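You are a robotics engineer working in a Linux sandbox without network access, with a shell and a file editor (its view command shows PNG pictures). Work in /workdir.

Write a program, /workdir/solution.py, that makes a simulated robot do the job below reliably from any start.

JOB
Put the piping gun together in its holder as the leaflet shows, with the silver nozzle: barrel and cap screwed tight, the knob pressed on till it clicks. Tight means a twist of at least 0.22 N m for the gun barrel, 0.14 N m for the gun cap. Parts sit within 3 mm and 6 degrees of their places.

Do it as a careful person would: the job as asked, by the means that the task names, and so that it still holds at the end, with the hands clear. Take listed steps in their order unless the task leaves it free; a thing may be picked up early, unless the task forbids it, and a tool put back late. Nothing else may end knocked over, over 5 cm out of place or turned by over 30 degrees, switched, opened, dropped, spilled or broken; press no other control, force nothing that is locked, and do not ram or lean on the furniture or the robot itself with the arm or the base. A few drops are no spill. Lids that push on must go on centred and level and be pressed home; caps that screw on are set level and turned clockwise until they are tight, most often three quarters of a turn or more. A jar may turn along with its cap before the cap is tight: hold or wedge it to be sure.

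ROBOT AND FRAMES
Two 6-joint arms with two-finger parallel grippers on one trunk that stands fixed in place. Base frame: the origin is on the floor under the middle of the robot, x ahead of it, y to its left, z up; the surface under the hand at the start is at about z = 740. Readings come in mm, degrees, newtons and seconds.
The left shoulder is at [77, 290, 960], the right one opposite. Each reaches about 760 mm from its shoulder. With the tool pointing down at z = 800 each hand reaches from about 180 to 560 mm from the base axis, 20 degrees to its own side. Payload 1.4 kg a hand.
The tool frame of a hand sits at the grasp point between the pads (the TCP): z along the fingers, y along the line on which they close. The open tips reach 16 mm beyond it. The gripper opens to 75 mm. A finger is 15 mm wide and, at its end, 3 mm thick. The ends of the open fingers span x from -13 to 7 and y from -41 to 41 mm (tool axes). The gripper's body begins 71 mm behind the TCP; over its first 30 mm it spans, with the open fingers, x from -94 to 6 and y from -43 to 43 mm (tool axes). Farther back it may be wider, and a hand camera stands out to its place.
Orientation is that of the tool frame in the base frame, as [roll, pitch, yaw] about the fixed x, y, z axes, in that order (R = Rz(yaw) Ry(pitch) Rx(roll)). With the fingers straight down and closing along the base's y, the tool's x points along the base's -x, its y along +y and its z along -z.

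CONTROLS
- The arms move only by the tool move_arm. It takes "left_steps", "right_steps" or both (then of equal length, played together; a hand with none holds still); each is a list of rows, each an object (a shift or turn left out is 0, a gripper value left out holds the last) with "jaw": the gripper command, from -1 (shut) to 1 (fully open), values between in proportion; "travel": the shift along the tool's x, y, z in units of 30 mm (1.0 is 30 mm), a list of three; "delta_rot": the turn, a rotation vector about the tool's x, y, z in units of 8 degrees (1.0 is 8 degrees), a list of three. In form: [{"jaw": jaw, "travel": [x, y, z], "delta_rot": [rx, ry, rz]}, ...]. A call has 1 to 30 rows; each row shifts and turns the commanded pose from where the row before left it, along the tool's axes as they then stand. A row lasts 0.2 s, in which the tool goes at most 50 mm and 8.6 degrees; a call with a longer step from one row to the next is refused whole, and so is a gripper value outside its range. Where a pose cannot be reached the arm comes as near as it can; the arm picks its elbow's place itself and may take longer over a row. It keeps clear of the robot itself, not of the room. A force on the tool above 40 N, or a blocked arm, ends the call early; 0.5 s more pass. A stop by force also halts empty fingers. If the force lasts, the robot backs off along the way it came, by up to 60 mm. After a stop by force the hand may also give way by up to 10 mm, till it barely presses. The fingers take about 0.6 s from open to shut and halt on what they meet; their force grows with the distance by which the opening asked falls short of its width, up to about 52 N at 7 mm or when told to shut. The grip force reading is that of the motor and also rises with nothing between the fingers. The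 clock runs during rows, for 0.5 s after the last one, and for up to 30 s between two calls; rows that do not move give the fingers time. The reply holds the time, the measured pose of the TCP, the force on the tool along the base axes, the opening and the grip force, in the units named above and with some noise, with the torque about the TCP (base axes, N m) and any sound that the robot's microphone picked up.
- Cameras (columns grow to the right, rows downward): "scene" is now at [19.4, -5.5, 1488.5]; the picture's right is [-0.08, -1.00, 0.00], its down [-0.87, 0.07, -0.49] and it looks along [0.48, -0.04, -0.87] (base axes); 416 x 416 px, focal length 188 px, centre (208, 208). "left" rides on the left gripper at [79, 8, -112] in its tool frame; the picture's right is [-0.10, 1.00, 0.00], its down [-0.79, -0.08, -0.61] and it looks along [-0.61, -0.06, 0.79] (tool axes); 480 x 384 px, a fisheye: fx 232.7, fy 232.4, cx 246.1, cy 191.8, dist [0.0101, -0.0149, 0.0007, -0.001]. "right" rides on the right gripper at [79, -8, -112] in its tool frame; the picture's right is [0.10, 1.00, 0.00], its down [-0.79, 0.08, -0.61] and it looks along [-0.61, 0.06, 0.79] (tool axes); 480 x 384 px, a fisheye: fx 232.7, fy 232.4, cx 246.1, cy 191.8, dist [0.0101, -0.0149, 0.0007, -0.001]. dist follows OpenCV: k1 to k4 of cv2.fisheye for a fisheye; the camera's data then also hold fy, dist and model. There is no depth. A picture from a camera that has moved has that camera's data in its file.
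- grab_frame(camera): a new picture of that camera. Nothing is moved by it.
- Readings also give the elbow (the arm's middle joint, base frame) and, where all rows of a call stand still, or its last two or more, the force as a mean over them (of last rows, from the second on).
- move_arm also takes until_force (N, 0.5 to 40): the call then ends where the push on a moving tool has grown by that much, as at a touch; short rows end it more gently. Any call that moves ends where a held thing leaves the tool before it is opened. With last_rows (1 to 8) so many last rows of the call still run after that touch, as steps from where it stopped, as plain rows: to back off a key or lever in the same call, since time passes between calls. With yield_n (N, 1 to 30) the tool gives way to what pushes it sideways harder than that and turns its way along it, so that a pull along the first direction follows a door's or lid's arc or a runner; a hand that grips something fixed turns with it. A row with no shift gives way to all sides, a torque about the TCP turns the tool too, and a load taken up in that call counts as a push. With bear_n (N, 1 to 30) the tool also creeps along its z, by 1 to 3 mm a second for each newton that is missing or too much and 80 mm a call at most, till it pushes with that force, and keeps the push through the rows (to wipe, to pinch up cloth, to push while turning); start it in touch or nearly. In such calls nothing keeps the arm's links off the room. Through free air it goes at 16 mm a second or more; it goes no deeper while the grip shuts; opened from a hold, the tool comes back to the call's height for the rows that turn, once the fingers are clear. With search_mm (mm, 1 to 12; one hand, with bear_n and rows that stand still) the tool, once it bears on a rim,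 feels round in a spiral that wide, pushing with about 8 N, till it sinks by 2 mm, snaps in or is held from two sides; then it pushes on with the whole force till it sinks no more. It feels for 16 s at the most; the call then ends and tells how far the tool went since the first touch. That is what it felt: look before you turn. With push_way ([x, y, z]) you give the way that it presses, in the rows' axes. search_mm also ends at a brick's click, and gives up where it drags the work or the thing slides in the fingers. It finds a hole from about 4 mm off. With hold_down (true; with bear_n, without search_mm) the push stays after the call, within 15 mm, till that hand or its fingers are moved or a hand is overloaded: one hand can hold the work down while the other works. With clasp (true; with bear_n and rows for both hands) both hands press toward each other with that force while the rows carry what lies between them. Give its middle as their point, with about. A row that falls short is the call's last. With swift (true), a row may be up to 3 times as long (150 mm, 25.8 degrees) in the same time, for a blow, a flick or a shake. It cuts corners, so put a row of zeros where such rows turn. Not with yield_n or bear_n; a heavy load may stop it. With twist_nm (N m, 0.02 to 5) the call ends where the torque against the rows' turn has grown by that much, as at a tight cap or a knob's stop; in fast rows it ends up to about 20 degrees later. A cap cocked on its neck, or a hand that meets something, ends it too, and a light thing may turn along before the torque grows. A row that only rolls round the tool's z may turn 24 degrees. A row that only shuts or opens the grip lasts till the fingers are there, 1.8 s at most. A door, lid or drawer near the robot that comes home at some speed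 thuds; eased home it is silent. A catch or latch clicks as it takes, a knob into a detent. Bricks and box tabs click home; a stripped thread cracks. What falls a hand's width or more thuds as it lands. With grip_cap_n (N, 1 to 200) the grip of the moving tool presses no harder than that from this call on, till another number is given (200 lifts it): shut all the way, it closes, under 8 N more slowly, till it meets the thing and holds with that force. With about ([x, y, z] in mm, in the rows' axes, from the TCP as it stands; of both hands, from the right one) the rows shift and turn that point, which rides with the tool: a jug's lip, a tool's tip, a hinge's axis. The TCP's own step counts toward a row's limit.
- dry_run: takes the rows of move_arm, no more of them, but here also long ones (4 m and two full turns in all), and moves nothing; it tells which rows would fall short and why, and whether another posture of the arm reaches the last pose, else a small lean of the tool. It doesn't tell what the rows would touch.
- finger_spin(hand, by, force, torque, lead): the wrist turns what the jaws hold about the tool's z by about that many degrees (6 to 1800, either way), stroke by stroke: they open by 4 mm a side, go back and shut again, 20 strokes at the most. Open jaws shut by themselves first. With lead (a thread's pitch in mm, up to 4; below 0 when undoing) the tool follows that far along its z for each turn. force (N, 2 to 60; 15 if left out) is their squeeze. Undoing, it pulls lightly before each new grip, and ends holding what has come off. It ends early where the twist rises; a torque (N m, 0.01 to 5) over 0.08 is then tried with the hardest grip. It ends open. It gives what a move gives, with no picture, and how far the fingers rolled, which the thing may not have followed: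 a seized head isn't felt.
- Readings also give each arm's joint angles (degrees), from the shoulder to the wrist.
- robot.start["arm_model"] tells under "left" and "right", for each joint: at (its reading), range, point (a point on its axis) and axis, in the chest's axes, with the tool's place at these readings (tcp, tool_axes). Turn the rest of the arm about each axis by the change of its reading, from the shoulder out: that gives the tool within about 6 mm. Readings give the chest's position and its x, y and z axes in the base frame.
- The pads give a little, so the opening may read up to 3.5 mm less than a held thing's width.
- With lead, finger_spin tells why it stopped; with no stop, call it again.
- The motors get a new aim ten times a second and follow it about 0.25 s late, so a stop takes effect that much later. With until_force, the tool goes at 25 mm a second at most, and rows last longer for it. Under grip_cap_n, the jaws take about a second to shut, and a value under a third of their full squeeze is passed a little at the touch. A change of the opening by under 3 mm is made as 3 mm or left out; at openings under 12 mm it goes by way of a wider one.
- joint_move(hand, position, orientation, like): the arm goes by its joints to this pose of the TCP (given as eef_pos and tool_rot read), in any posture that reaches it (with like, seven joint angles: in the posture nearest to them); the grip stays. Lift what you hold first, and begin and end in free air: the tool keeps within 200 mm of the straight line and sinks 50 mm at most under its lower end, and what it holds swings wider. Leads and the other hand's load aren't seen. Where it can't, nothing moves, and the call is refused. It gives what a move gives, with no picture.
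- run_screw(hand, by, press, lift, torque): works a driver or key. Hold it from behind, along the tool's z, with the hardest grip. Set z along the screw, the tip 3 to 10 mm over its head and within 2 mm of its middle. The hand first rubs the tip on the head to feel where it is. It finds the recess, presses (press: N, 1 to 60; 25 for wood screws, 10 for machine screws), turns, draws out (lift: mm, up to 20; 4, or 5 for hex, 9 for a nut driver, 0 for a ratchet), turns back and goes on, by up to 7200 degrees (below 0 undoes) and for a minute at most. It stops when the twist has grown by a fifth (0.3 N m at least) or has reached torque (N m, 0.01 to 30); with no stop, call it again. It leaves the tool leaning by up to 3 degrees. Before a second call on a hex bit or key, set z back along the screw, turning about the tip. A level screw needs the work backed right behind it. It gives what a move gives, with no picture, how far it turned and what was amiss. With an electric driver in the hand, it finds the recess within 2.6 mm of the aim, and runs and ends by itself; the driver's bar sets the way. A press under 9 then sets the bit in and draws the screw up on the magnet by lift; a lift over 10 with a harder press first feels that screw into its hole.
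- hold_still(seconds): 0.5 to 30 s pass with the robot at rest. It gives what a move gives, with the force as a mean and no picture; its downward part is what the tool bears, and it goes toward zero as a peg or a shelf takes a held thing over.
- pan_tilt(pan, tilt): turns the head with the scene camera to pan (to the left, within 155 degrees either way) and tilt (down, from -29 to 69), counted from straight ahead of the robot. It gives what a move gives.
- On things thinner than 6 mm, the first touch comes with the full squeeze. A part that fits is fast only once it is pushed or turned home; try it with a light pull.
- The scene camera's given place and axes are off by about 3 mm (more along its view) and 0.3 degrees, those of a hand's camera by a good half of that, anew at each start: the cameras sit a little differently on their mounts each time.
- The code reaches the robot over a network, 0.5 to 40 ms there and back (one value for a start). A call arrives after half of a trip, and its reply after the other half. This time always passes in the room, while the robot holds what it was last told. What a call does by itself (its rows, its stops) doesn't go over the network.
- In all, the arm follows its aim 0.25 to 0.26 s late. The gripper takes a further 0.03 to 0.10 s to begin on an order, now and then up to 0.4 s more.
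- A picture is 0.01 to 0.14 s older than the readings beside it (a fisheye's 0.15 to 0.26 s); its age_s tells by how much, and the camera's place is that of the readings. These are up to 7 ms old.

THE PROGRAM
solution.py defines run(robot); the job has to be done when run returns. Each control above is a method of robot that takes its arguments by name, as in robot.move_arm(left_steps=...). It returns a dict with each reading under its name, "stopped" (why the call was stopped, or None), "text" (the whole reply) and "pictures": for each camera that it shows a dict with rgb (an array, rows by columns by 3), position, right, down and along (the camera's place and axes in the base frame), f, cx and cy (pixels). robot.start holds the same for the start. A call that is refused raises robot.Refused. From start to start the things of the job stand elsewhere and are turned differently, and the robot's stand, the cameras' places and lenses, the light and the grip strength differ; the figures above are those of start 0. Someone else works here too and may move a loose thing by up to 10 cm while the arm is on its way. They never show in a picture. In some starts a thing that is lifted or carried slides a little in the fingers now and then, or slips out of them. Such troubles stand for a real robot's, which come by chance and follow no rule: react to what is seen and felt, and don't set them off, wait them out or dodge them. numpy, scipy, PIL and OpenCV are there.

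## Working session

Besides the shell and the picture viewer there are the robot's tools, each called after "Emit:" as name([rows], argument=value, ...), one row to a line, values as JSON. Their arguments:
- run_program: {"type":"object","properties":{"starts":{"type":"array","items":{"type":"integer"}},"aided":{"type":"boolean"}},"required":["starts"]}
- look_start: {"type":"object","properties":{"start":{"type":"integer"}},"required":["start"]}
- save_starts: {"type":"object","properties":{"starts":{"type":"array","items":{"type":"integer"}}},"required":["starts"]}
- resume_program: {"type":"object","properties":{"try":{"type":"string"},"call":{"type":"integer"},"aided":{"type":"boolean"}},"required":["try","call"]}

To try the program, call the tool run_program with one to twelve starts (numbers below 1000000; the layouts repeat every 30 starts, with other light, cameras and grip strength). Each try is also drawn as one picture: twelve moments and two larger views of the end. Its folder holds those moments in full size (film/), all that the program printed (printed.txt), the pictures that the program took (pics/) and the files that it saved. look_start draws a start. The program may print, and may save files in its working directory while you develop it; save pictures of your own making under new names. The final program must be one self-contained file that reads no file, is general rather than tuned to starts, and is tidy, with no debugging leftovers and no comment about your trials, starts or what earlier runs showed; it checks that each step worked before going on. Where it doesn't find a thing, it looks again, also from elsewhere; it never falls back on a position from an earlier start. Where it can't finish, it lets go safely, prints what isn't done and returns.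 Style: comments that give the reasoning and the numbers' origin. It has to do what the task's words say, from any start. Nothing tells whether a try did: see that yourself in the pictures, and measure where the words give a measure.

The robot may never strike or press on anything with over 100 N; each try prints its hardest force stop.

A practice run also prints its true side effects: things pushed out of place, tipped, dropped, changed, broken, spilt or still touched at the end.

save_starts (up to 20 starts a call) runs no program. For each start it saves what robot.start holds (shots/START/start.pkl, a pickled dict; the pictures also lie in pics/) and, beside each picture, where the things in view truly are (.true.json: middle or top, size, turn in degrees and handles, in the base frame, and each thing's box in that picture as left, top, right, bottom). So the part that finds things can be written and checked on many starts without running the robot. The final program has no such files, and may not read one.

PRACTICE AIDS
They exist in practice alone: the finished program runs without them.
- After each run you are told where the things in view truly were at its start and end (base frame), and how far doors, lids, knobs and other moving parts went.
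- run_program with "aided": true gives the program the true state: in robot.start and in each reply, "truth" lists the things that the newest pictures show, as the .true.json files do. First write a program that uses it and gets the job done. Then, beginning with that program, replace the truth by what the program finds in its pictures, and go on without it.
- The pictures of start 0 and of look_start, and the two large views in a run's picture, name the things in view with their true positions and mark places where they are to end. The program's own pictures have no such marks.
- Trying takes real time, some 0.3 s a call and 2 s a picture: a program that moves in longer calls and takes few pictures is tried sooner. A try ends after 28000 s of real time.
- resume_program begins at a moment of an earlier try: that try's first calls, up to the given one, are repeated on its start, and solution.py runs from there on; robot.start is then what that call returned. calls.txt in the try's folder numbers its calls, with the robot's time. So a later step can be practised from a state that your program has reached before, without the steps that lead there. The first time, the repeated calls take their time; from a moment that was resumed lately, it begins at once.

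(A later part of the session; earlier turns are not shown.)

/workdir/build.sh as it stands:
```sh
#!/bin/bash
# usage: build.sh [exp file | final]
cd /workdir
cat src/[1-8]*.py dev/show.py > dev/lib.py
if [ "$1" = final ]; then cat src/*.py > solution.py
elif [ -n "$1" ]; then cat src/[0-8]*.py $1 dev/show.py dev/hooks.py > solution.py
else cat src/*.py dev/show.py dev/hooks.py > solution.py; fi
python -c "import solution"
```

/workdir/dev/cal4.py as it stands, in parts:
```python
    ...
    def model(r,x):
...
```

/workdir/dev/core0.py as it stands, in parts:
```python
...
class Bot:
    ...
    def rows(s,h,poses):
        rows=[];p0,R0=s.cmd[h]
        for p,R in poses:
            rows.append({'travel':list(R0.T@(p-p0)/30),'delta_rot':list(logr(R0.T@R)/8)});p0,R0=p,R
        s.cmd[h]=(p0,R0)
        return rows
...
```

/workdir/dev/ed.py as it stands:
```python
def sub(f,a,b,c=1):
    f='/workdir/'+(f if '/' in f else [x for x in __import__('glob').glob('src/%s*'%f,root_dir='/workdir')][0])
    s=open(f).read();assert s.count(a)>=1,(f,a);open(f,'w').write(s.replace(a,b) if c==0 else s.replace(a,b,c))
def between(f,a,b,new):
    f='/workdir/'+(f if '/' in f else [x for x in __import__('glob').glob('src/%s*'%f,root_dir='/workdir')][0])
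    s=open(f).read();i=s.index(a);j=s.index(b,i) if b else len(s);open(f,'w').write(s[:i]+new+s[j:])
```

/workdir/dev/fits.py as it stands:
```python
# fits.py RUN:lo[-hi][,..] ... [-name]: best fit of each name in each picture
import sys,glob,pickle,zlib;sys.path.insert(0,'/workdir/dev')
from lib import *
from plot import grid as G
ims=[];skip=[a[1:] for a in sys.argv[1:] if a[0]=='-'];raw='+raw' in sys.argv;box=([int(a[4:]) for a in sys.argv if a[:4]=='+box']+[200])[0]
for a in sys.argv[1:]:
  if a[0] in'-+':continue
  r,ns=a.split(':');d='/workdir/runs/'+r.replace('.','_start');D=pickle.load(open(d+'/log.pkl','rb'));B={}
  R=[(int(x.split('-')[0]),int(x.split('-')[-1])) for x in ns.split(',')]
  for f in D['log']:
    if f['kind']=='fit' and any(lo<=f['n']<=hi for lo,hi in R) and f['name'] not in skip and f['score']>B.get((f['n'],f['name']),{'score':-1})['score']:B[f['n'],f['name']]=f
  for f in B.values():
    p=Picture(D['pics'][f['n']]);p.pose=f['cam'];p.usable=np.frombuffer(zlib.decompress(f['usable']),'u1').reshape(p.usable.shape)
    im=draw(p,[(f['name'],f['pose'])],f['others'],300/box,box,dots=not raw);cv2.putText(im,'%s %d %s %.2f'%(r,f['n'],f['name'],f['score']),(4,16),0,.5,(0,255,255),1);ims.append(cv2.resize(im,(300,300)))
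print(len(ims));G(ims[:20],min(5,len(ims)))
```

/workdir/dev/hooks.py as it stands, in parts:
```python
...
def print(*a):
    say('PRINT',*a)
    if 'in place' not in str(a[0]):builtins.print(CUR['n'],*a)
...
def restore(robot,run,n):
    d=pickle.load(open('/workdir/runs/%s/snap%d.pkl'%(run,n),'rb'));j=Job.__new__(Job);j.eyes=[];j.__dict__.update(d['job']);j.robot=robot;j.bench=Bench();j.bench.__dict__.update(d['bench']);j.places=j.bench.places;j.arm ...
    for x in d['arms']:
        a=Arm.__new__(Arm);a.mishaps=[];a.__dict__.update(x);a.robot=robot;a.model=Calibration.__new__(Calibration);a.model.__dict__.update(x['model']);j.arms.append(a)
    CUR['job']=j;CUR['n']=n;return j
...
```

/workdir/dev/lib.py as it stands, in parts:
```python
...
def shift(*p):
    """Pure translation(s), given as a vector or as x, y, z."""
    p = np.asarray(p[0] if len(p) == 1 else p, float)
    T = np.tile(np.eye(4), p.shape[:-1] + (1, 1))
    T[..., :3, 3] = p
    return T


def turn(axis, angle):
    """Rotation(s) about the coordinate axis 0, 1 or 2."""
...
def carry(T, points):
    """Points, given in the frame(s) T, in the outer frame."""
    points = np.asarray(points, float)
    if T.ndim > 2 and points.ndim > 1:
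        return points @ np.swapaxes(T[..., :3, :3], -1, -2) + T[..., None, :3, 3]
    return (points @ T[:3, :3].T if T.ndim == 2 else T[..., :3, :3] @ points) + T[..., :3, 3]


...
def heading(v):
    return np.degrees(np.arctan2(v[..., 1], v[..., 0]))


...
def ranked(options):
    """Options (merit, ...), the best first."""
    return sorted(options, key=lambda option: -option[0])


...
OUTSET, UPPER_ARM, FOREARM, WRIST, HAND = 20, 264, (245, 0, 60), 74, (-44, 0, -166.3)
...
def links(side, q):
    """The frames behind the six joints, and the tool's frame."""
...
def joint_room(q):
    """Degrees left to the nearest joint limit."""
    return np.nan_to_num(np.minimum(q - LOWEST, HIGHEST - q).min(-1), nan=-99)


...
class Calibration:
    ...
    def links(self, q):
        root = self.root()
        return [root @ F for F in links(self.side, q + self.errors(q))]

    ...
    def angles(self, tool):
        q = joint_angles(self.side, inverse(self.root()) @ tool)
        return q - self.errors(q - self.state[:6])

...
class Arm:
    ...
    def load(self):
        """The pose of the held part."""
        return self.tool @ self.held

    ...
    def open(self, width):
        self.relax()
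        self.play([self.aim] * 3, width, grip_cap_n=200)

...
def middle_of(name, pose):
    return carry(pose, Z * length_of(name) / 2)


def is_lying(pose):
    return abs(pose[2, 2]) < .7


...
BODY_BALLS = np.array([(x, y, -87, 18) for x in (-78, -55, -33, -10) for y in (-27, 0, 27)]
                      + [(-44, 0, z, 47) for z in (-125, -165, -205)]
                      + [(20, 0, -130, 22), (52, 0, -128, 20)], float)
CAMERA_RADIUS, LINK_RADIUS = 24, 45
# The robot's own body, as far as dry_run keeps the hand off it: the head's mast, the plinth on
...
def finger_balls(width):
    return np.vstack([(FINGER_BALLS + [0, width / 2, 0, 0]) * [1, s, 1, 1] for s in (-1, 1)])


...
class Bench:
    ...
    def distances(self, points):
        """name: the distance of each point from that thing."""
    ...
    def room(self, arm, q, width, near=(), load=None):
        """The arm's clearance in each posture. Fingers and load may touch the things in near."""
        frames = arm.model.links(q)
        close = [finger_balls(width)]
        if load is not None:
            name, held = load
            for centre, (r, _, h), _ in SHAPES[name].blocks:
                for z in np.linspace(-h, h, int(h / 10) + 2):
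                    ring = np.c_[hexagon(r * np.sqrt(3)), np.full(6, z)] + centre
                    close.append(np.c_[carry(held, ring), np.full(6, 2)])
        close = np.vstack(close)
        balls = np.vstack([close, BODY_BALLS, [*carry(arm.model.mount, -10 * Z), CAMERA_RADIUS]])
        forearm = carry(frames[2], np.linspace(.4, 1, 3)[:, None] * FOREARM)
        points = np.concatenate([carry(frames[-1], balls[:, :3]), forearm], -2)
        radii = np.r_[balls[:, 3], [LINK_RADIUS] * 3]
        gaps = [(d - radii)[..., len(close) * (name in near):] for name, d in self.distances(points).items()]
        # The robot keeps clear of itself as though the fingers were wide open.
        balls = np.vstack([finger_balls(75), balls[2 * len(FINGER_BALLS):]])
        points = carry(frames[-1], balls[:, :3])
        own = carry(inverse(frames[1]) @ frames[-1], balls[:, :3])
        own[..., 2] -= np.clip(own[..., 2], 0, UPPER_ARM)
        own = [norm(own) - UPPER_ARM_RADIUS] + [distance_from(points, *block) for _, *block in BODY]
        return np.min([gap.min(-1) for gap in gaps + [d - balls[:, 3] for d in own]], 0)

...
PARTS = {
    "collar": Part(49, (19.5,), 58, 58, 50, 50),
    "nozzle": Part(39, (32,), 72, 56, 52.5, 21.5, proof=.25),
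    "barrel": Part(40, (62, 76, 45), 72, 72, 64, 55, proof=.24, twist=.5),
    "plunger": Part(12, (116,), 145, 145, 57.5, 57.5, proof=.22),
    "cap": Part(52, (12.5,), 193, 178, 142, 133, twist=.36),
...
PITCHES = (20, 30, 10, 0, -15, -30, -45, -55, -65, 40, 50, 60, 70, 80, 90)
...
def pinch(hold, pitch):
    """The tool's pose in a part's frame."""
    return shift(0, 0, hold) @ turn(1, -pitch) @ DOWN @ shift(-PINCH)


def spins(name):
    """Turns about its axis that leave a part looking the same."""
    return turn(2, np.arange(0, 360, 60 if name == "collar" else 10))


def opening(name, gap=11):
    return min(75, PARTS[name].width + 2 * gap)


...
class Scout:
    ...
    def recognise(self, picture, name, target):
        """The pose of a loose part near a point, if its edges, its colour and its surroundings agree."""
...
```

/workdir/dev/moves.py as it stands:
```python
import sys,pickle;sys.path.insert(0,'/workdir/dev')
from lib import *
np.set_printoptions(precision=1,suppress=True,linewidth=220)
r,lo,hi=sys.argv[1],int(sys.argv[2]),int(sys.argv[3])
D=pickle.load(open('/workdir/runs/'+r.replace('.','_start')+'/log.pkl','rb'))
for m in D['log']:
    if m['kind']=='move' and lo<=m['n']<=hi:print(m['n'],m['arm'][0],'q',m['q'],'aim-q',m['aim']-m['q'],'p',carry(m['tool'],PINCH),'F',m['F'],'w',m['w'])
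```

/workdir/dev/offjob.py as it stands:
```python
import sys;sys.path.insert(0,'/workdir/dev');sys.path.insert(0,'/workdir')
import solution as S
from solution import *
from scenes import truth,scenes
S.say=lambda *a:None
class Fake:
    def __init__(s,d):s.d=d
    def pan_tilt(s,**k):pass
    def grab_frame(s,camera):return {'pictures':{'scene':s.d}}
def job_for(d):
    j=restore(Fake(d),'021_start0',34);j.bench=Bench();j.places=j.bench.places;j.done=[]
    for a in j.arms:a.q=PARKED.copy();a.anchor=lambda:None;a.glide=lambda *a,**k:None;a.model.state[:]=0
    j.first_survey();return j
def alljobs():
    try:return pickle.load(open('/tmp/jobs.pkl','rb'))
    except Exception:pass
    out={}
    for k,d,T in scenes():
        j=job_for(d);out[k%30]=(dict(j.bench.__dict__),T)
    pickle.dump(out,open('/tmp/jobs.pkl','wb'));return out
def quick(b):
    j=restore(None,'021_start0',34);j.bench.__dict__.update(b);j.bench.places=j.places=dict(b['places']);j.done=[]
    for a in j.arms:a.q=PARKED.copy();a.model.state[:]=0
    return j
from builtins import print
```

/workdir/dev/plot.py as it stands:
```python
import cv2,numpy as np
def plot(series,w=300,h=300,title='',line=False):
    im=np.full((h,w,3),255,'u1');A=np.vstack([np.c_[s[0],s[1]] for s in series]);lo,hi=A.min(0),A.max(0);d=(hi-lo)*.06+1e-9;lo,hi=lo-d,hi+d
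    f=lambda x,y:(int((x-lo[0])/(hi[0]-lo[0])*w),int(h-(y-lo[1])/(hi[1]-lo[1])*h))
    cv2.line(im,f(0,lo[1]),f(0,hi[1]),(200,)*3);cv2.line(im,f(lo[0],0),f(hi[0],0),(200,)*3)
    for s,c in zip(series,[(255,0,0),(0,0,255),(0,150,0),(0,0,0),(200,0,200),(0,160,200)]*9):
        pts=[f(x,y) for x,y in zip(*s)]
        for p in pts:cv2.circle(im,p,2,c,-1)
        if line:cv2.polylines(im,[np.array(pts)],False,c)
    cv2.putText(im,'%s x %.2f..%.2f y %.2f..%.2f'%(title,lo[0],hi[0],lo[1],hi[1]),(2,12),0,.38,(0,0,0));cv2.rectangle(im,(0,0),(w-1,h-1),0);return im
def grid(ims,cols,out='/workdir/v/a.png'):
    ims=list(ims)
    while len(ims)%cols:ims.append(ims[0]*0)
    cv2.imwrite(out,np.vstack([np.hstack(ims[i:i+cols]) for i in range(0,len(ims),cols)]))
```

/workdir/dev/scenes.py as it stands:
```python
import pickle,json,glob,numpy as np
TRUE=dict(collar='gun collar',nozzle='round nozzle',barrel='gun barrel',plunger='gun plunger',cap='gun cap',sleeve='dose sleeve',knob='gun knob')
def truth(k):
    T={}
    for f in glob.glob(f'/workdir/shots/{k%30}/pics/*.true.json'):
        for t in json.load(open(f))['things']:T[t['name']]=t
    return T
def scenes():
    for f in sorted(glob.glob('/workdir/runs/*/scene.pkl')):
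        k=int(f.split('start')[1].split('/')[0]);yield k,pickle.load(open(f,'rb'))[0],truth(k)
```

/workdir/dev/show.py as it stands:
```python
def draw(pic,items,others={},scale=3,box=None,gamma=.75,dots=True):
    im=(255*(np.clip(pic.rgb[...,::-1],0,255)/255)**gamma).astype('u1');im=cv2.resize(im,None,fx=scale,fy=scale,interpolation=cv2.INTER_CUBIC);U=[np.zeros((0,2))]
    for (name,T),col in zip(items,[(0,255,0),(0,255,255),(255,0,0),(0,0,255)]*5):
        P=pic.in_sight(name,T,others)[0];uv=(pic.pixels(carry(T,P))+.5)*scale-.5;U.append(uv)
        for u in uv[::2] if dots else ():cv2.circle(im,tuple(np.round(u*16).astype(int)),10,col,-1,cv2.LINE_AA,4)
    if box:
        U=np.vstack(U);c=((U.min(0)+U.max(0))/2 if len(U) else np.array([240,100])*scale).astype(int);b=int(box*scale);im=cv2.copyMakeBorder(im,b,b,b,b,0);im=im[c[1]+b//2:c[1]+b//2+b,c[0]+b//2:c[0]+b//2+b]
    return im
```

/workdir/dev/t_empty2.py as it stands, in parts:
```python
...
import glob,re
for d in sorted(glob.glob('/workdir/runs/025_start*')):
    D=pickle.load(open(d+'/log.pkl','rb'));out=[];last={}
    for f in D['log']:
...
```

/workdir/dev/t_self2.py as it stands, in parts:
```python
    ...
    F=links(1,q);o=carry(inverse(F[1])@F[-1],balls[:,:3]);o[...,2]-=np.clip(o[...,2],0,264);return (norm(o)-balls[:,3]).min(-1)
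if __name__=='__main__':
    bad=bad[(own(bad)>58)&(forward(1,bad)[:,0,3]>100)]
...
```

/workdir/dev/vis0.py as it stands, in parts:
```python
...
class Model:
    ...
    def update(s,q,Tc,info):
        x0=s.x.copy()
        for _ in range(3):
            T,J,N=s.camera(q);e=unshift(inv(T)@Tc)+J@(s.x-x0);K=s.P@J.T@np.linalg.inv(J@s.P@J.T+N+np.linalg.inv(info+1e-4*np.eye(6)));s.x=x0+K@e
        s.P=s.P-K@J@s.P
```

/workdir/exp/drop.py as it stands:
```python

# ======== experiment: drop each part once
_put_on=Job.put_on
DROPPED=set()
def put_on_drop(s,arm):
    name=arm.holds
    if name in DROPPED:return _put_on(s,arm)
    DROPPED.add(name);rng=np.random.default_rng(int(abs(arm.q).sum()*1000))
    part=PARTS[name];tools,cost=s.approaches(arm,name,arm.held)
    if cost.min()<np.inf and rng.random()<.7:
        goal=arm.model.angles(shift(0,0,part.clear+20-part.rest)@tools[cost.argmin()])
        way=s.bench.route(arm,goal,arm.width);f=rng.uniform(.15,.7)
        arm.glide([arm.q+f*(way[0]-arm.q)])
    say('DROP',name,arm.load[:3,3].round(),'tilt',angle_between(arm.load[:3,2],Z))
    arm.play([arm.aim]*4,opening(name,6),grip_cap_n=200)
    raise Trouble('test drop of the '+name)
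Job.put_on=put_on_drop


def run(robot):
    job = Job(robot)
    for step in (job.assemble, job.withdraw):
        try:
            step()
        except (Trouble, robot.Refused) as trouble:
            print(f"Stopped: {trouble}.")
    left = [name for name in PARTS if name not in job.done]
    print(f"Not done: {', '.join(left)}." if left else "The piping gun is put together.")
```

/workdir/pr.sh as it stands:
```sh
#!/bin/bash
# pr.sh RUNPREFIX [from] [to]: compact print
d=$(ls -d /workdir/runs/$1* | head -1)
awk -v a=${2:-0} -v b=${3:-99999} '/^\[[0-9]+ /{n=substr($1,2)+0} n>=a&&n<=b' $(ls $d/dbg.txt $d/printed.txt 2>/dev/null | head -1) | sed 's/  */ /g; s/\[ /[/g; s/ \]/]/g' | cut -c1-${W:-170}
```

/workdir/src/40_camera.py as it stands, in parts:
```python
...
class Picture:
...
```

```bash
cd /workdir; cat > dev/why.py <<'E'
from offjob import *
np.set_printoptions(precision=0)
def why(j,arm,q,width,top=5):
    fr=arm.model.links(q);balls=np.vstack([finger_balls(width),BODY_BALLS,[*carry(arm.model.mount,-10*Z),CAMERA_RADIUS]])
    P=np.vstack([carry(fr[-1],balls[:,:3]),carry(fr[2],np.linspace(.4,1,3)[:,None]*FOREARM)]);B=np.vstack([balls,[[0,0,k,LINK_RADIUS] for k in range(3)]])
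    o=[]
    for n,d in j.bench.distances(P).items():
        d=d-B[:,3]
        for k in np.argsort(d)[:2]:o.append((d[k],n,B[k],P[k]))
    for d,n,b,p in sorted(o,key=lambda x:x[0])[:top]:print('  %.0f'%d,n,b,p)
    print('  tool z',fr[-1][:3,2].round(2).tolist(),'x',fr[-1][:3,0].round(2).tolist(),'elbow',fr[2][:3,3],'wrist',fr[3][:3,3],fr[4][:3,3])
def at(r,n):
    d='/workdir/runs/'+r.replace('.','_start');import glob
    k=max(x for x in [int(f.split('snap')[-1][:-4]) for f in glob.glob(d+'/snap*.pkl')] if x<=n)
    D=pickle.load(open(d+'/log.pkl','rb'));j=restore(None,r.replace('.','_start'),k)
    rec=[x for x in D['log'] if x['kind']=='rec' and x['n']<=n][-1];j.places.update(rec['places'])
    f=[x for x in D['log'] if x['kind']=='fit' and x['n']<=n and x['name']==rec['name'] and x['others']];f=max([x for x in f if x['n']==f[-1]['n']],key=lambda x:x['score']);j.places[rec['name']]=f['pose']
    m=[x for x in D['log'] if x['kind']=='move' and x['n']<=n][-1]
    return j,j.arms[m['arm']=='right'],m
if __name__=='__main__':
  for a in sys.argv[1:]:
    r,n=a.split(':');j,arm,m=at(r,int(n));print(a,m['q'],m['F']);why(j,arm,m['q'],m['w'],7)
E
cd dev; python why.py 027.66:573 027.66:668 027.61:866
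```

```text
027.66:573 [11. 75. 52. 53. 45. 96.] [-3.6, -2.7, 11.7]
  6 table [-78. -47. -68.  14.] [ 498. -164.  760.]
  7 table [-78.  47. -68.  14.] [ 591. -149.  761.]
  7 cap [ -7. -39.   5.   4.] [490. -62. 759.]
  7 cap [ -1. -38.  15.   2.] [489. -51. 757.]
  19 holder [ -1. -38.  15.   2.] [489. -51. 757.]
  20 holder [  6. -38.  15.   2.] [488. -46. 762.]
  49 sleeve [-14. -40.  -6.   6.] [491. -75. 762.]
  tool z [-0.11, 0.7, -0.7] x [-0.11, 0.7, 0.71] elbow [ 322. -245. 1028.] wrist [ 550. -202.  928.] [ 552. -202.  854.]
027.66:668 [ 21.  77.  50.  38.  42. 111.] [-1.0, 8.3, 24.7]
  3 table [-78.  41. -68.  14.] [503.  66. 757.]
  3 cap [-7. 33.  5.  4.] [497. -36. 762.]
  3 table [-78. -41. -68.  14.] [585.  54. 757.]
  3 cap [-1. 33. 15.  2.] [496. -48. 760.]
  10 holder [ -5.  42. -48.  13.] [493.   3. 798.]
  12 holder [-26.  42. -46.  13.] [495.  16. 781.]
  19 collar [ -5.  42. -48.  13.] [493.   3. 798.]
  tool z [-0.1, -0.75, -0.66] x [-0.09, -0.65, 0.75] elbow [ 317.  202. 1019.] wrist [533. 118. 918.] [551. 111. 847.]
027.61:866 [ 50.  55.  97.  74. 106. -16.] [-3.5, 3.4, 9.2]
  12 cap [ -44.    0. -205.   47.] [313.  16. 897.]
  12 cap [ 0.  0.  2. 45.] [337.   2. 922.]
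  18 sleeve [ 0.  0.  2. 45.] [337.   2. 922.]
  19 barrel [ -44.    0. -205.   47.] [313.  16. 897.]
  20 barrel [ -44.    0. -165.   47.] [302.  44. 871.]
  21 holder [-78.  27. -87.  18.] [313.  86. 793.]
  22 holder [-78.  38. -68.  14.] [318. 103. 780.]
  tool z [-0.28, 0.7, -0.66] x [-0.21, 0.63, 0.75] elbow [ 224.  128. 1109.] wrist [337.   2. 922.] [302.  43. 872.]
```

```bash
cd /workdir; PYTHONPATH=dev python - <<'E'
from ed import *
sub('70','''                      + [(-44, 0, z, 47) for z in (-125, -165, -205)]
''','''                      + [(-84, y, -72, 17) for y in (-28, 0, 28)]
                      + [(-44, 0, z, 47) for z in (-125, -165, -205)]
''')
sub('70',"CAMERA_RADIUS, LINK_RADIUS = 24, 45","CAMERA_RADIUS, FOREARM_RADII = 24, (45, 50, 62)      # the last one is the wrist's motor")
sub('70',"[LINK_RADIUS] * 3]","FOREARM_RADII]")
sub('dev/why.py',"LINK_RADIUS","FOREARM_RADII[k]")
E
./build.sh exp/drop.py; cat > dev/t_why2.py <<'E'
from why import *
from collections import Counter
def limits(j,name,pitches=PITCHES):
    pose=j.places[name];print(name,middle_of(name,pose),pose[:3,2].round(2).tolist());rows=[]
    for arm,pitch,hold in product(j.arms,pitches,PARTS[name].holds):
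        spun=pose@turn(2,heading(pose[2,:2])) if is_lying(pose) and name!='collar' else pose
        tools=spun@spins(name)@pinch(hold,pitch);tools=tools[(tools[:,2,2]<-.6)&(np.abs(tools[:,2,1])<.55)]
        for T in tools:
            q=np.array([arm.model.angles(shift(0,0,z)@T) for z in(0,22,45)]);jr=joint_room(q).min()
            room=j.bench.room(arm,np.nan_to_num(q),opening(name,5),(name,'table')).min()
            rows.append((min(jr-3,room-2),jr,room,arm,pitch,q[0]))
    for m,jr,room,arm,pitch,q in ranked(rows)[:4]:
        print(arm.name,'pitch',pitch,'joint room %.0f room %.0f'%(jr,room),q);why(j,arm,q,opening(name,5),3)
if __name__=='__main__':
    r,n=sys.argv[1].split(':');j,arm,m=at(r,int(n));limits(j,sys.argv[2])
E
cd dev; python t_why2.py 027.67:63 collar; python t_why2.py 027.65:430 plunger; cd ..; python dev/fits.py 027.67:50-63 027.65:425-430 -holder +box380
```

```text
collar [171. -27. 765.] [-1.0, -0.0, 0.01]
left pitch -65 joint room 9 room -41 [ 82.  55.  77.  72. 121.  78.]
  -41 plinth [ -44.    0. -125.   47.] [147. -98. 886.]
  -24 plinth [  85.    9. -121.   24.] [ 32. -61. 841.]
  1 collar [  3. -32.   6.   4.] [159. -56. 750.]
  tool z [0.42, 0.45, -0.79] x [-0.91, 0.21, -0.36] elbow [  97.   70. 1107.] wrist [ 134. -148.  986.] [ 130. -116.  919.]
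right pitch -65 joint room 12 room -41 [ 63.  13. 163. -28.  99.  68.]
  -41 plinth [ -44.    0. -125.   47.] [147. -98. 886.]
  -24 plinth [  85.   -8. -120.   24.] [ 32. -75. 832.]
  1 collar [ 3. 32.  6.  4.] [159.  -1. 782.]
  tool z [0.42, 0.45, -0.79] x [-0.91, 0.21, -0.36] elbow [  73. -226. 1218.] wrist [ 110. -156.  978.] [ 130. -116.  919.]
right pitch -65 joint room 16 room -41 [ 76.  45.  99.  64. 120.  76.]
  -41 plinth [ -44.    0. -125.   47.] [147.  43. 886.]
  -24 mast [  85.   -8. -120.   24.] [ 32.   6. 839.]
  -24 plinth [  85.   -8. -120.   24.] [ 32.   6. 839.]
  tool z [0.42, -0.45, -0.79] x [-0.91, -0.21, -0.36] elbow [  87.  -98. 1148.] wrist [136.  90. 987.] [129.  61. 919.]
left pitch -65 joint room 25 room -41 [ 76.  18. 150. -25. 109.  75.]
  -41 plinth [ -44.    0. -125.   47.] [147.  43. 886.]
  -24 mast [  85.    9. -121.   24.] [ 31.  21. 832.]
  -24 plinth [  85.    9. -121.   24.] [ 31.  21. 832.]
  tool z [0.42, -0.45, -0.79] x [-0.91, -0.21, -0.36] elbow [  85.  204. 1208.] wrist [117. 102. 980.] [129.  61. 919.]
plunger [430. 144. 750.] [-0.91, -0.41, -0.08]
left pitch -55 joint room 39 room -2 [ 36.  29. 136. -14. 119.  51.]
  -5 table [ 6. 12. 15.  2.] [381. 134. 736.]
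  -2 holder [  6. -12.  15.   2.] [391. 112. 741.]
  -1 holder [  3. -13.   6.   4.] [387. 111. 750.]
  tool z [0.64, 0.13, -0.76] x [-0.66, -0.4, -0.63] elbow [ 173.  210. 1193.] wrist [273. 141. 971.] [303. 120. 908.]
left pitch -55 joint room 31 room -2 [ 33.  28. 144. -30. 113.  51.]
  -7 table [ 6. 12. 15.  2.] [382. 133. 735.]
  -3 table [-1. 12. 15.  2.] [387. 136. 739.]
  -2 holder [  6. -12.  15.   2.] [391. 111. 743.]
  tool z [0.69, 0.0, -0.72] x [-0.63, -0.49, -0.6] elbow [ 177.  217. 1193.] wrist [253. 171. 958.] [292. 146. 900.]
left pitch -65 joint room 44 room -2 [ 32.  28. 131.  -3. 109.  49.]
  -5 table [ 6. 12. 15.  2.] [380. 134. 737.]
  -2 table [-1. 12. 15.  2.] [385. 137. 740.]
  -2 holder [  6. -12.  15.   2.] [390. 111. 741.]
  tool z [0.51, 0.06, -0.86] x [-0.77, -0.42, -0.49] elbow [ 179.  221. 1193.] wrist [302. 149. 985.] [330. 133. 918.]
left pitch -65 joint room 36 room -2 [ 28.  27. 139. -19. 102.  48.]
  -7 table [ 6. 12. 15.  2.] [381. 132. 735.]
  -3 table [-1. 12. 15.  2.] [386. 136. 738.]
  -2 holder [  6. -12.  15.   2.] [390. 111. 743.]
  tool z [0.57, -0.08, -0.82] x [-0.74, -0.49, -0.47] elbow [ 179.  231. 1196.] wrist [282. 180. 972.] [318. 161. 910.]
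5
```

View /workdir/v/a.png

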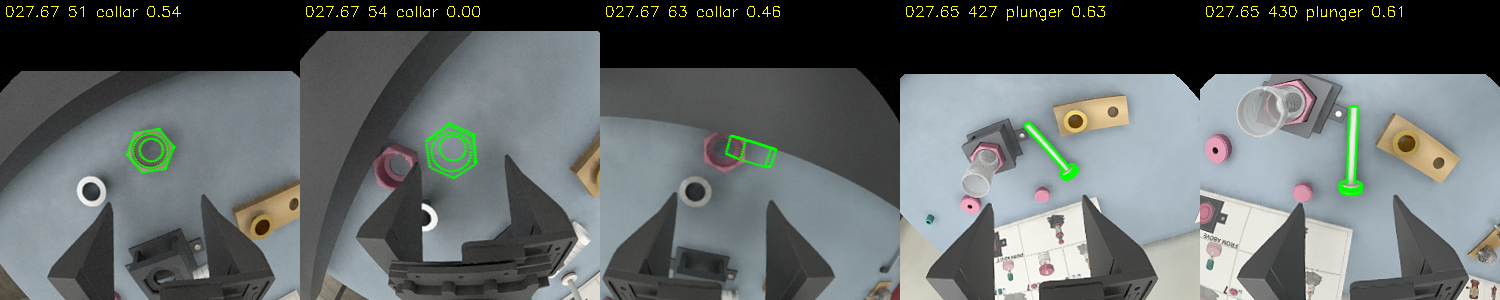

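```bash
cd /workdir; W=135 ./pr.sh 027_start67 45 140 | grep 'recogn\|fit collar\|around'; python - <<'E'
import pickle,numpy as np
D=pickle.load(open('/workdir/runs/027_start67/log.pkl','rb'));o=D['bench']['open_cells'];print([ (y,int(np.flatnonzero(o[:,(y+800)//4])[0]*4)) for y in range(-400,401,100)],[ (y,int(np.flatnonzero(o[:,(y+800)//4])[-1]*4)) for y in range(-400,401,100)])
E
```

```text
[51 111] around 1.00 overlap 0.95
[51 111] recognise collar [222.9 7.1 749.6] tilt 0 head -106 truth [226.0, 4.0, 752.0] yaw 164.0 tilt 0
[54 115] fit collar 0.00 d [-1.76 -0.57 0.06 -0. 0. 0.78] mid [215.4 0.1 749.6] tilt 0.2 [181.0, -59.0, 752.0] yaw 164.0 tilt 0
[63 132] around 0.88 overlap 0.83
[63 132] recognise collar [179.1 -57.6 749.1] tilt 0 head 130 truth [181.0, -59.0, 752.0] yaw 164.0 tilt 0
[72 150] around 0.91 overlap 0.80
[72 150] recognise collar [178.5 -56.9 748.3] tilt 0 head -120 truth [181.0, -59.0, 752.0] yaw 164.0 tilt 0
[81 171] around 0.90 overlap 0.83
[81 171] recognise collar [179.2 -56.3 748.8] tilt 0 head -105 truth [181.0, -59.0, 752.0] yaw 164.0 tilt 0
[90 189] around 0.93 overlap 0.81
[90 189] recognise collar [178.7 -57.5 749.4] tilt 0 head 81 truth [181.0, -59.0, 752.0] yaw 164.0 tilt 0
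[99 208] around 0.85 overlap 0.80
[99 208] recognise collar [177.9 -56.7 748.2] tilt 0 head -83 truth [181.0, -59.0, 752.0] yaw 164.0 tilt 0
[109 231] around 0.75 overlap 0.63
[109 231] recognise collar [178.2 -57. 751.3] tilt 0 head 174 truth [181.0, -59.0, 752.0] yaw 164.0 tilt 0
[119 254] around 0.94 overlap 0.79
[119 254] recognise collar [178.1 -56.6 748.2] tilt 0 head -102 truth [181.0, -59.0, 752.0] yaw 164.0 tilt 0
[128 272] around 0.95 overlap 0.80
[128 272] recognise collar [178.1 -57.7 750.2] tilt 0 head 40 truth [181.0, -59.0, 752.0] yaw 164.0 tilt 0
[137 289] recognise collar None truth [181.0, -59.0, 752.0] yaw 164.0 tilt 0
[140 292] recognise collar None truth [181.0, -59.0, 752.0] yaw 164.0 tilt 0
[(-400, 192), (-300, 188), (-200, 184), (-100, 184), (0, 180), (100, 176), (200, 172), (300, 172), (400, 168)] [(-400, 832), (-300, 832), (-200, 628), (-100, 832), (0, 832), (100, 832), (200, 620), (300, 828), (400, 828)]
```

```bash
cd /workdir; PYTHONPATH=dev python - <<'E'
from ed import *
sub('dev/why.py',"    m=[x for x in D['log'] if x['kind']=='move'","    if n==rec['n']:\n        p=Picture(D['pics'][n]);p.pose=rec['cam'];p.usable=np.frombuffer(zlib.decompress(rec['usable']),'u1').reshape(p.usable.shape);j.places.update(rec['places']);j.places[rec['name']]=j.recognise(p,rec['name'],rec['target'])\n    m=[x for x in D['log'] if x['kind']=='move'")
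E
cd dev; python t_why2.py 027.67:63 collar; cat t_self2.py | head -30
```

```text
collar [179. -58. 749.] [-0.0, 0.0, 1.0]
left pitch -15 joint room 39 room -4 [60. 44. 97. 41. 78. 70.]
  -3 plinth [ 3. 32.  6.  4.] [171. -27. 761.]
  -2 plinth [ 6. 31. 15.  2.] [166. -29. 753.]
  -1 nozzle [-23. -34. -22.   9.] [217. -84. 781.]
  tool z [-0.25, -0.06, -0.97] x [-0.94, -0.23, 0.26] elbow [ 164.  127. 1145.] wrist [267. -42. 989.] [265. -37. 915.]
right pitch -15 joint room 32 room -4 [ 49.  39. 111.  48.  80.  36.]
  -3 plinth [ 3. 32.  6.  4.] [171. -27. 761.]
  -2 plinth [ 6. 31. 15.  2.] [166. -29. 753.]
  -1 nozzle [-23. -34. -22.   9.] [217. -84. 781.]
  tool z [-0.25, -0.06, -0.97] x [-0.94, -0.23, 0.26] elbow [ 159. -158. 1167.] wrist [275. -24. 988.] [265. -37. 915.]
left pitch 50 joint room -3 room -8 [  58.   51.   88.   61.   46. -121.]
  -7 plinth [-84. -28. -72.  17.] [180. -29. 875.]
  -7 holder [  85.    9. -121.   24.] [330. -30. 777.]
  -6 plinth [-78. -40. -68.  14.] [178. -17. 868.]
  tool z [-0.74, -0.18, -0.64] x [0.63, 0.15, -0.77] elbow [ 182.  113. 1122.] wrist [296. -56. 973.] [281. -33. 905.]
right pitch -45 joint room 44 room -9 [ 27.  43. 128.  29.  46.  69.]
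  -9 nozzle [-26.  40. -46.  13.] [248. -72. 777.]
  -8 plinth [ -1. -34. -22.   8.] [170. -98. 778.]
  -7 nozzle [-23.  34. -22.   9.] [231. -62. 763.]
  tool z [-0.49, 0.51, -0.71] x [-0.49, 0.51, 0.71] elbow [ 218. -207. 1154.] wrist [ 304. -161.  921.] [ 286. -170.  850.]
import sys,pickle,re,collections;sys.path.insert(0,'/workdir/dev')
from lib import *
from plot import plot,grid as G
np.set_printoptions(precision=1,suppress=True,linewidth=200)
ok=[];bad=[]
for r in('022','026'):
  for Q,t in pickle.load(open('/workdir/runs/%s_start0/dry.pkl'%r,'rb')):
    m=re.search(r'\(row (\d+): ([^;]*)',t)
    if not m:ok+=list(Q[-3:]);continue
    k=int(m[1]);ok+=list(Q[max(1,k-2):k])
    if 'body' in m[2]:bad.append(Q[k])
ok=np.array(ok);bad=np.array(bad);print(len(ok),len(bad))
balls=np.vstack([FINGER_BALLS+[0,37,0,0],(FINGER_BALLS+[0,37,0,0])*[1,-1,1,1],BODY_BALLS,[85,8,-120,24]])
def dist(q,X0,Z0,balls=balls):
    P=carry(links(1,q)[-1],balls[:,:3]);a,b=P[...,0]-X0,P[...,2]-Z0
    return np.hypot(np.maximum(a,0),np.maximum(b,0))+np.minimum(np.maximum(a,b),0)-balls[:,3]
def own(q):
    F=links(1,q);o=carry(inverse(F[1])@F[-1],balls[:,:3]);o[...,2]-=np.clip(o[...,2],0,264);return (norm(o)-balls[:,3]).min(-1)
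if __name__=='__main__':
    bad=bad[(own(bad)>58)&(forward(1,bad)[:,0,3]>100)]
    ims=[]
    for X0,Z0 in((168,885),(150,860),(150,900)):
        a,b=dist(ok,X0,Z0),dist(bad,X0,Z0);s=a.min(1)<50
        ims.append(plot([(a.argmin(1)[s]+np.random.rand(s.sum())*.4,a.min(1)[s]),(b.argmin(1)+.5+np.random.rand(len(b))*.4,b.min(1))],1200,330))
    G(ims,1)
    for i in range(22,len(balls)):print(i,balls[i],end=' ')
    q=np.array([[-35.52,28.36,135.93,46.37,64.38,32.36],[50.49,31.95,115.59,31.67,58.75,-79.83]]);d=dist(q,168,885);print(d.min(1),d.argmin(1))
```

```bash
cd /workdir; W=150 ./pr.sh 027_start64 217 244 | grep 'recogn\|fit barrel\|TROUBLE\|DROP\|turning\|load'; python dev/moves.py 027.64 239 243;  W=150 ./pr.sh 027_start62 794 862 | grep 'recogn\|fit knob\|TROUBLE\|DROP\|turning\|load\|sink'; python dev/moves.py 027.62 858 861
```

```text
[217 336] < put_on TROUBLE test drop of the barrel
[217 336] < add TROUBLE test drop of the barrel
[228 358] recognise barrel [629.1 -44.7 758.6] tilt 90 head -53 truth [631.0, -54.0, 760.0] yaw -143.0 tilt 90
[228 358] > turning_grip barrel
[233 380] fit barrel 0.39 d [-0.19 0.78 -0.08 0.17 -0.05 0.] mid [629.4 -42.4 759.1] tilt 90.2 [631.0, -54.0, 760.0] yaw -143.0 tilt 90
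[236 382] fit barrel 0.35 d [0.1 0.24 -0.39 0.23 -0.04 0.] mid [629.3 -42.1 759.1] tilt 90.2 [631.0, -54.0, 760.0] yaw -143.0 tilt 90
[243 390] fit barrel 0.61 d [0.37 0.02 0.93 -1.6 3.04 -0.] mid [627.1 -37.5 786.9] tilt 99.0 [625.0, -51.0, 794.0] yaw -160.0 tilt 91
[243 390] load barrel moved [3.4 1.7 4.4 -1.6 8.7 -1.4] SLID
[243 390] < put_down TROUBLE there is no place to put the barrel down
[243 390] < put_on TROUBLE there is no place to put the barrel down
[243 390] < add TROUBLE there is no place to put the barrel down
239 l q [ 33.6  74.   46.4  11.7  90.5 -25.4] aim-q [ 0.   0.8 -1.1  0.5 -0.1 -0.2] p [630.  -42.3 762.4] F [1.7, -2.2, -1.4] w 61.6
240 l q [ 33.6  74.   46.7  11.7  90.5 -25.4] aim-q [ 0.   0.7 -1.4  0.5 -0.1 -0.2] p [628.7 -41.4 759.5] F [0.2, -0.4, 0.3] w 39.3
241 l q [ 33.6  69.5  47.2  17.   90.5 -25.4] aim-q [-0.  -0.1 -1.8  0.5 -0.  -0. ] p [623.3 -38.2 792.5] F [-1.1, 0.9, 0.4] w 39.3
[794 1082] < put_on TROUBLE test drop of the knob
[794 1082] < add TROUBLE test drop of the knob
[804 1099] recognise knob [517.1 -72.8 751.5] tilt 180 head 120 truth [517.0, -73.0, 752.0] yaw -57.0 tilt 180
[807 1103] recognise knob [516.3 -72.4 751.1] tilt 180 head 96 truth [517.0, -73.0, 752.0] yaw -57.0 tilt 180
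[807 1103] > turning_grip knob
[810 1109] fit knob 0.58 d [0.28 -1.44 -0.22 -0.36 0.05 0.01] mid [518. -73.7 751.3] tilt 179.4 [517.0, -73.0, 752.0] yaw -57.0 tilt 180
[813 1111] fit knob 0.54 d [-0.13 -0.12 0.65 -0.27 0.29 -0.42] mid [518.1 -73.8 750.7] tilt 179.1 [517.0, -73.0, 752.0] yaw -57.0 tilt 180
[819 1118] fit knob 0.58 d [-0.26 -0.02 0.65 2.62 -0.93 0.01] mid [518. -74. 790.1] tilt 178.6 [516.0, -73.0, 790.0] yaw -57.0 tilt 180
[819 1118] load knob moved [-0.1 -0.2 -1. -0. -0.2 0.] 
[823 1128] fit knob 0.65 d [0.14 0.64 -0.02 0.05 -0.1 0.] mid [394.4 -168.5 797.1] tilt 89.6 [395.0, -170.0, 797.0] yaw -144.0 tilt 89
[823 1128] load knob moved [-1.4 0.1 2.5 0.1 0.3 -0.1] SLID
[827 1131] sink knob right gap 4.73 away -1.85 side 0.85 pitch 45 Fz 4.40
[830 1135] < put_on TROUBLE the knob has to be taken anew
[830 1135] < add TROUBLE the knob has to be taken anew
[839 1149] recognise knob [400. -152.9 750.4] tilt 180 head -146 truth [401.0, -154.0, 752.0] yaw 104.0 tilt 180
[842 1154] recognise knob [400.9 -152.6 751.] tilt 180 head 117 truth [401.0, -154.0, 752.0] yaw 104.0 tilt 180
[842 1154] > turning_grip knob
[845 1158] fit knob 0.60 d [-1.99 0.29 1.1 -0.01 -0.4 0.12] mid [401. -152.3 749.9] tilt 179.6 [401.0, -154.0, 752.0] yaw 104.0 tilt 180
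[848 1160] fit knob 0.55 d [-1.97 0.45 0.88 0.07 0.49 -0.07] mid [402.8 -151.9 749.] tilt 179.9 [401.0, -154.0, 752.0] yaw 104.0 tilt 180
[861 1172] fit knob 0.69 d [1.52 -0.36 -0.19 -0.38 -0.93 0.03] mid [398.3 -154.1 792.1] tilt 179.6 [397.0, -155.0, 793.0] yaw 104.0 tilt 179
[861 1172] load knob moved [-0.3 0.2 -2.3 -0. -1. 0.] 
[861 1172] < put_down TROUBLE there is no place to put the knob down
[861 1172] < put_on TROUBLE there is no place to put the knob down
[861 1172] < add TROUBLE there is no place to put the knob down
858 r q [ 23.2  27.7 143.8 -36.8  90.4   1.8] aim-q [-0.6  0.3 -0.3  0.3 -0.3 -0.5] p [ 412.1 -149.8  753. ] F [-0.3, -0.6, -0.1] w 31.1
859 r q [ 23.3  16.7 143.1 -24.6  90.4   1.8] aim-q [-0.1 -0.2 -0.5  0.2 -0.1 -0.1] p [ 408.4 -150.7  794.6] F [0.8, -0.3, -1.5] w 31.1
```

```bash
cd /workdir; python dev/fits.py 027.64:228,233,236,243 -holder +box300
```

```text
4
```

```bash
cd /workdir && wc -l src/*.py && cat build.sh && cat src/10_geometry.py src/20_kinematics.py
```

```text
  114 src/10_geometry.py
   64 src/20_kinematics.py
  146 src/30_shapes.py
  187 src/40_camera.py
  265 src/50_arm.py
  192 src/60_survey.py
  159 src/70_bench.py
  672 src/80_job.py
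   11 src/90_run.py
 1810 total
#!/bin/bash
# usage: build.sh [exp file | final]
cd /workdir
cat src/[1-8]*.py dev/show.py > dev/lib.py
if [ "$1" = final ]; then cat src/*.py > solution.py
elif [ -n "$1" ]; then cat src/[0-8]*.py $1 dev/show.py dev/hooks.py > solution.py
else cat src/*.py dev/show.py dev/hooks.py > solution.py; fi
python -c "import solution"
from dataclasses import dataclass
from functools import cache, cached_property
from itertools import product

import cv2
import numpy as np
from scipy import ndimage
from scipy.sparse import csgraph
from scipy.spatial.transform import Rotation

X, Y, Z = np.eye(3)


# ---------------------------------------------------------------- rigid motions

def norm(v):
    return np.linalg.norm(v, axis=-1)


def unit(v):
    v = np.asarray(v, float)
    return v / (norm(v)[..., None] + 1e-12)


def wrap(angle, period=360):
    return (angle + period / 2) % period - period / 2


def ramp(value, low, high):
    return np.clip((value - low) / (high - low), 0, 1)


def shift(*p):
    """Pure translation(s), given as a vector or as x, y, z."""
    p = np.asarray(p[0] if len(p) == 1 else p, float)
    T = np.tile(np.eye(4), p.shape[:-1] + (1, 1))
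    T[..., :3, 3] = p
    return T


def turn(axis, angle):
    """Rotation(s) about the coordinate axis 0, 1 or 2."""
    a = np.radians(angle)
    T = np.tile(np.eye(4), np.shape(a) + (1, 1))
    i, j = (axis + 1) % 3, (axis + 2) % 3
    T[..., i, i] = T[..., j, j] = np.cos(a)
    T[..., j, i], T[..., i, j] = np.sin(a), -np.sin(a)
    return T


def frame(R, p=(0, 0, 0)):
    T = np.eye(4)
    T[:3, :3], T[:3, 3] = R, p
    return T


def inverse(T):
    out = np.array(T)
    out[..., :3, :3] = np.swapaxes(T[..., :3, :3], -1, -2)
    out[..., :3, 3] = -(T[..., :3, :3] * T[..., :3, 3:]).sum(-2)
    return out


def carry(T, points):
    """Points, given in the frame(s) T, in the outer frame."""
    points = np.asarray(points, float)
    if T.ndim > 2 and points.ndim > 1:
        return points @ np.swapaxes(T[..., :3, :3], -1, -2) + T[..., None, :3, 3]
    return (points @ T[:3, :3].T if T.ndim == 2 else T[..., :3, :3] @ points) + T[..., :3, 3]


def motion(x):
    """The motion with the shift x[:3] and the rotation vector x[3:]."""
    return frame(cv2.Rodrigues(np.radians(np.asarray(x[3:], float)))[0], x[:3])


def amounts(T):
    """The inverse of motion()."""
    return np.r_[T[:3, 3], Rotation.from_matrix(T[:3, :3]).as_rotvec(degrees=True)]


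def adjoint(T):
    """Takes a small motion from the frame T into the outer frame."""
    A = np.zeros((6, 6))
    A[:3, :3] = A[3:, 3:] = T[:3, :3]
    A[:3, 3:] = np.radians(np.cross(T[:3, 3], T[:3, :3].T).T)
    return A


def swing(a, b):
    """The least rotation that takes the direction a to the direction b."""
    c = np.cross(a, b)
    return motion(np.r_[0, 0, 0, unit(c) * np.degrees(np.arctan2(norm(c), np.dot(a, b)))])


def angle_between(a, b):
    return np.degrees(np.arccos(np.clip((unit(a) * unit(b)).sum(-1), -1, 1)))


def heading(v):
    return np.degrees(np.arctan2(v[..., 1], v[..., 0]))


def spread(*deviations):
    return np.diag(np.square(np.array(deviations, float)))


def ranked(options):
    """Options (merit, ...), the best first."""
    return sorted(options, key=lambda option: -option[0])


def best(options):
    return ranked(options)[0]


# ---------------------------------------------------------------- kinematics
# Lengths and ranges are those of robot.start["arm_model"]; its third joint is locked and left out.

SIDE = {"left": 1, "right": -1}
SHOULDER = np.array([60., 300., 960.])
OUTSET, UPPER_ARM, FOREARM, WRIST, HAND = 20, 264, (245, 0, 60), 74, (-44, 0, -166.3)
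LOWEST = np.array([-148, -88, 30, -88, 2, -118.])    # elbow: 30, short of the stretched arm at 14
HIGHEST = np.array([173, 118, 175, 88, 178, 118.])
DOWN = turn(1, 180)                                  # tool with its fingers down, closing along y


def links(side, q):
    """The frames behind the six joints, and the tool's frame."""
    q = np.moveaxis(np.asarray(q, float), -1, 0)
    steps = (shift(SHOULDER * [1, side, 1]) @ turn(2, -side * q[0]),
             shift(OUTSET, 0, 0) @ turn(1, q[1]),
             shift(0, 0, UPPER_ARM) @ turn(1, q[2] - 90),
             shift(FOREARM) @ turn(1, q[3] - 90),
             shift(0, 0, -WRIST) @ turn(0, side * (q[4] - 90)),
             turn(2, side * q[5]),
             shift(HAND) @ DOWN)
    frames = [steps[0]]
    for step in steps[1:]:
        frames.append(frames[-1] @ step)
    return frames


def forward(side, q):
    return links(side, q)[-1]


def jacobian(side, q, point):
    """Shift of the point (mm) and turn of the tool (degrees) for one degree of each joint."""
    frames = links(side, q)[:6]
    axes = np.stack([F[..., :3, k] * s for F, k, s in
                     zip(frames, (2, 1, 1, 1, 0, 2), (-side, 1, 1, 1, side, side))], -1)
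    levers = np.stack([point - F[..., :3, 3] for F in frames], -1)
    return np.concatenate([np.radians(np.cross(axes, levers, axis=-2)), axes], -2)


def joint_angles(side, T):
    """Joint angles for the tool pose(s) T, elbow up; NaN where the arm is too short."""
    T = T @ DOWN @ shift(-np.array(HAND))
    w = T[..., :3, 3] - SHOULDER * [1, side, 1]
    azimuth = heading(w)
    R = turn(2, -azimuth) @ T
    pitch = np.arctan2(R[..., 0, 2], R[..., 2, 2])
    x = np.hypot(w[..., 0], w[..., 1]) + WRIST * np.sin(pitch) - OUTSET
    z = w[..., 2] + WRIST * np.cos(pitch)
    a, b, c = UPPER_ARM, norm(FOREARM), np.hypot(x, z)
    with np.errstate(invalid="ignore"):
        lean = 90 - np.degrees(np.arctan2(z, x) + np.arccos((a * a + c * c - b * b) / (2 * a * c)))
        elbow = 180 - np.degrees(np.arccos((a * a + b * b - c * c) / (2 * a * b))
                                 - np.arctan2(FOREARM[2], FOREARM[0]))
    return np.stack([-side * azimuth, lean, elbow, wrap(np.degrees(pitch) + 180 - lean - elbow),
                     90 - side * np.degrees(np.arcsin(np.clip(R[..., 1, 2], -1, 1))),
                     side * np.degrees(np.arctan2(R[..., 1, 0], R[..., 1, 1]))], -1)


def joint_room(q):
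    """Degrees left to the nearest joint limit."""
    return np.nan_to_num(np.minimum(q - LOWEST, HIGHEST - q).min(-1), nan=-99)
```

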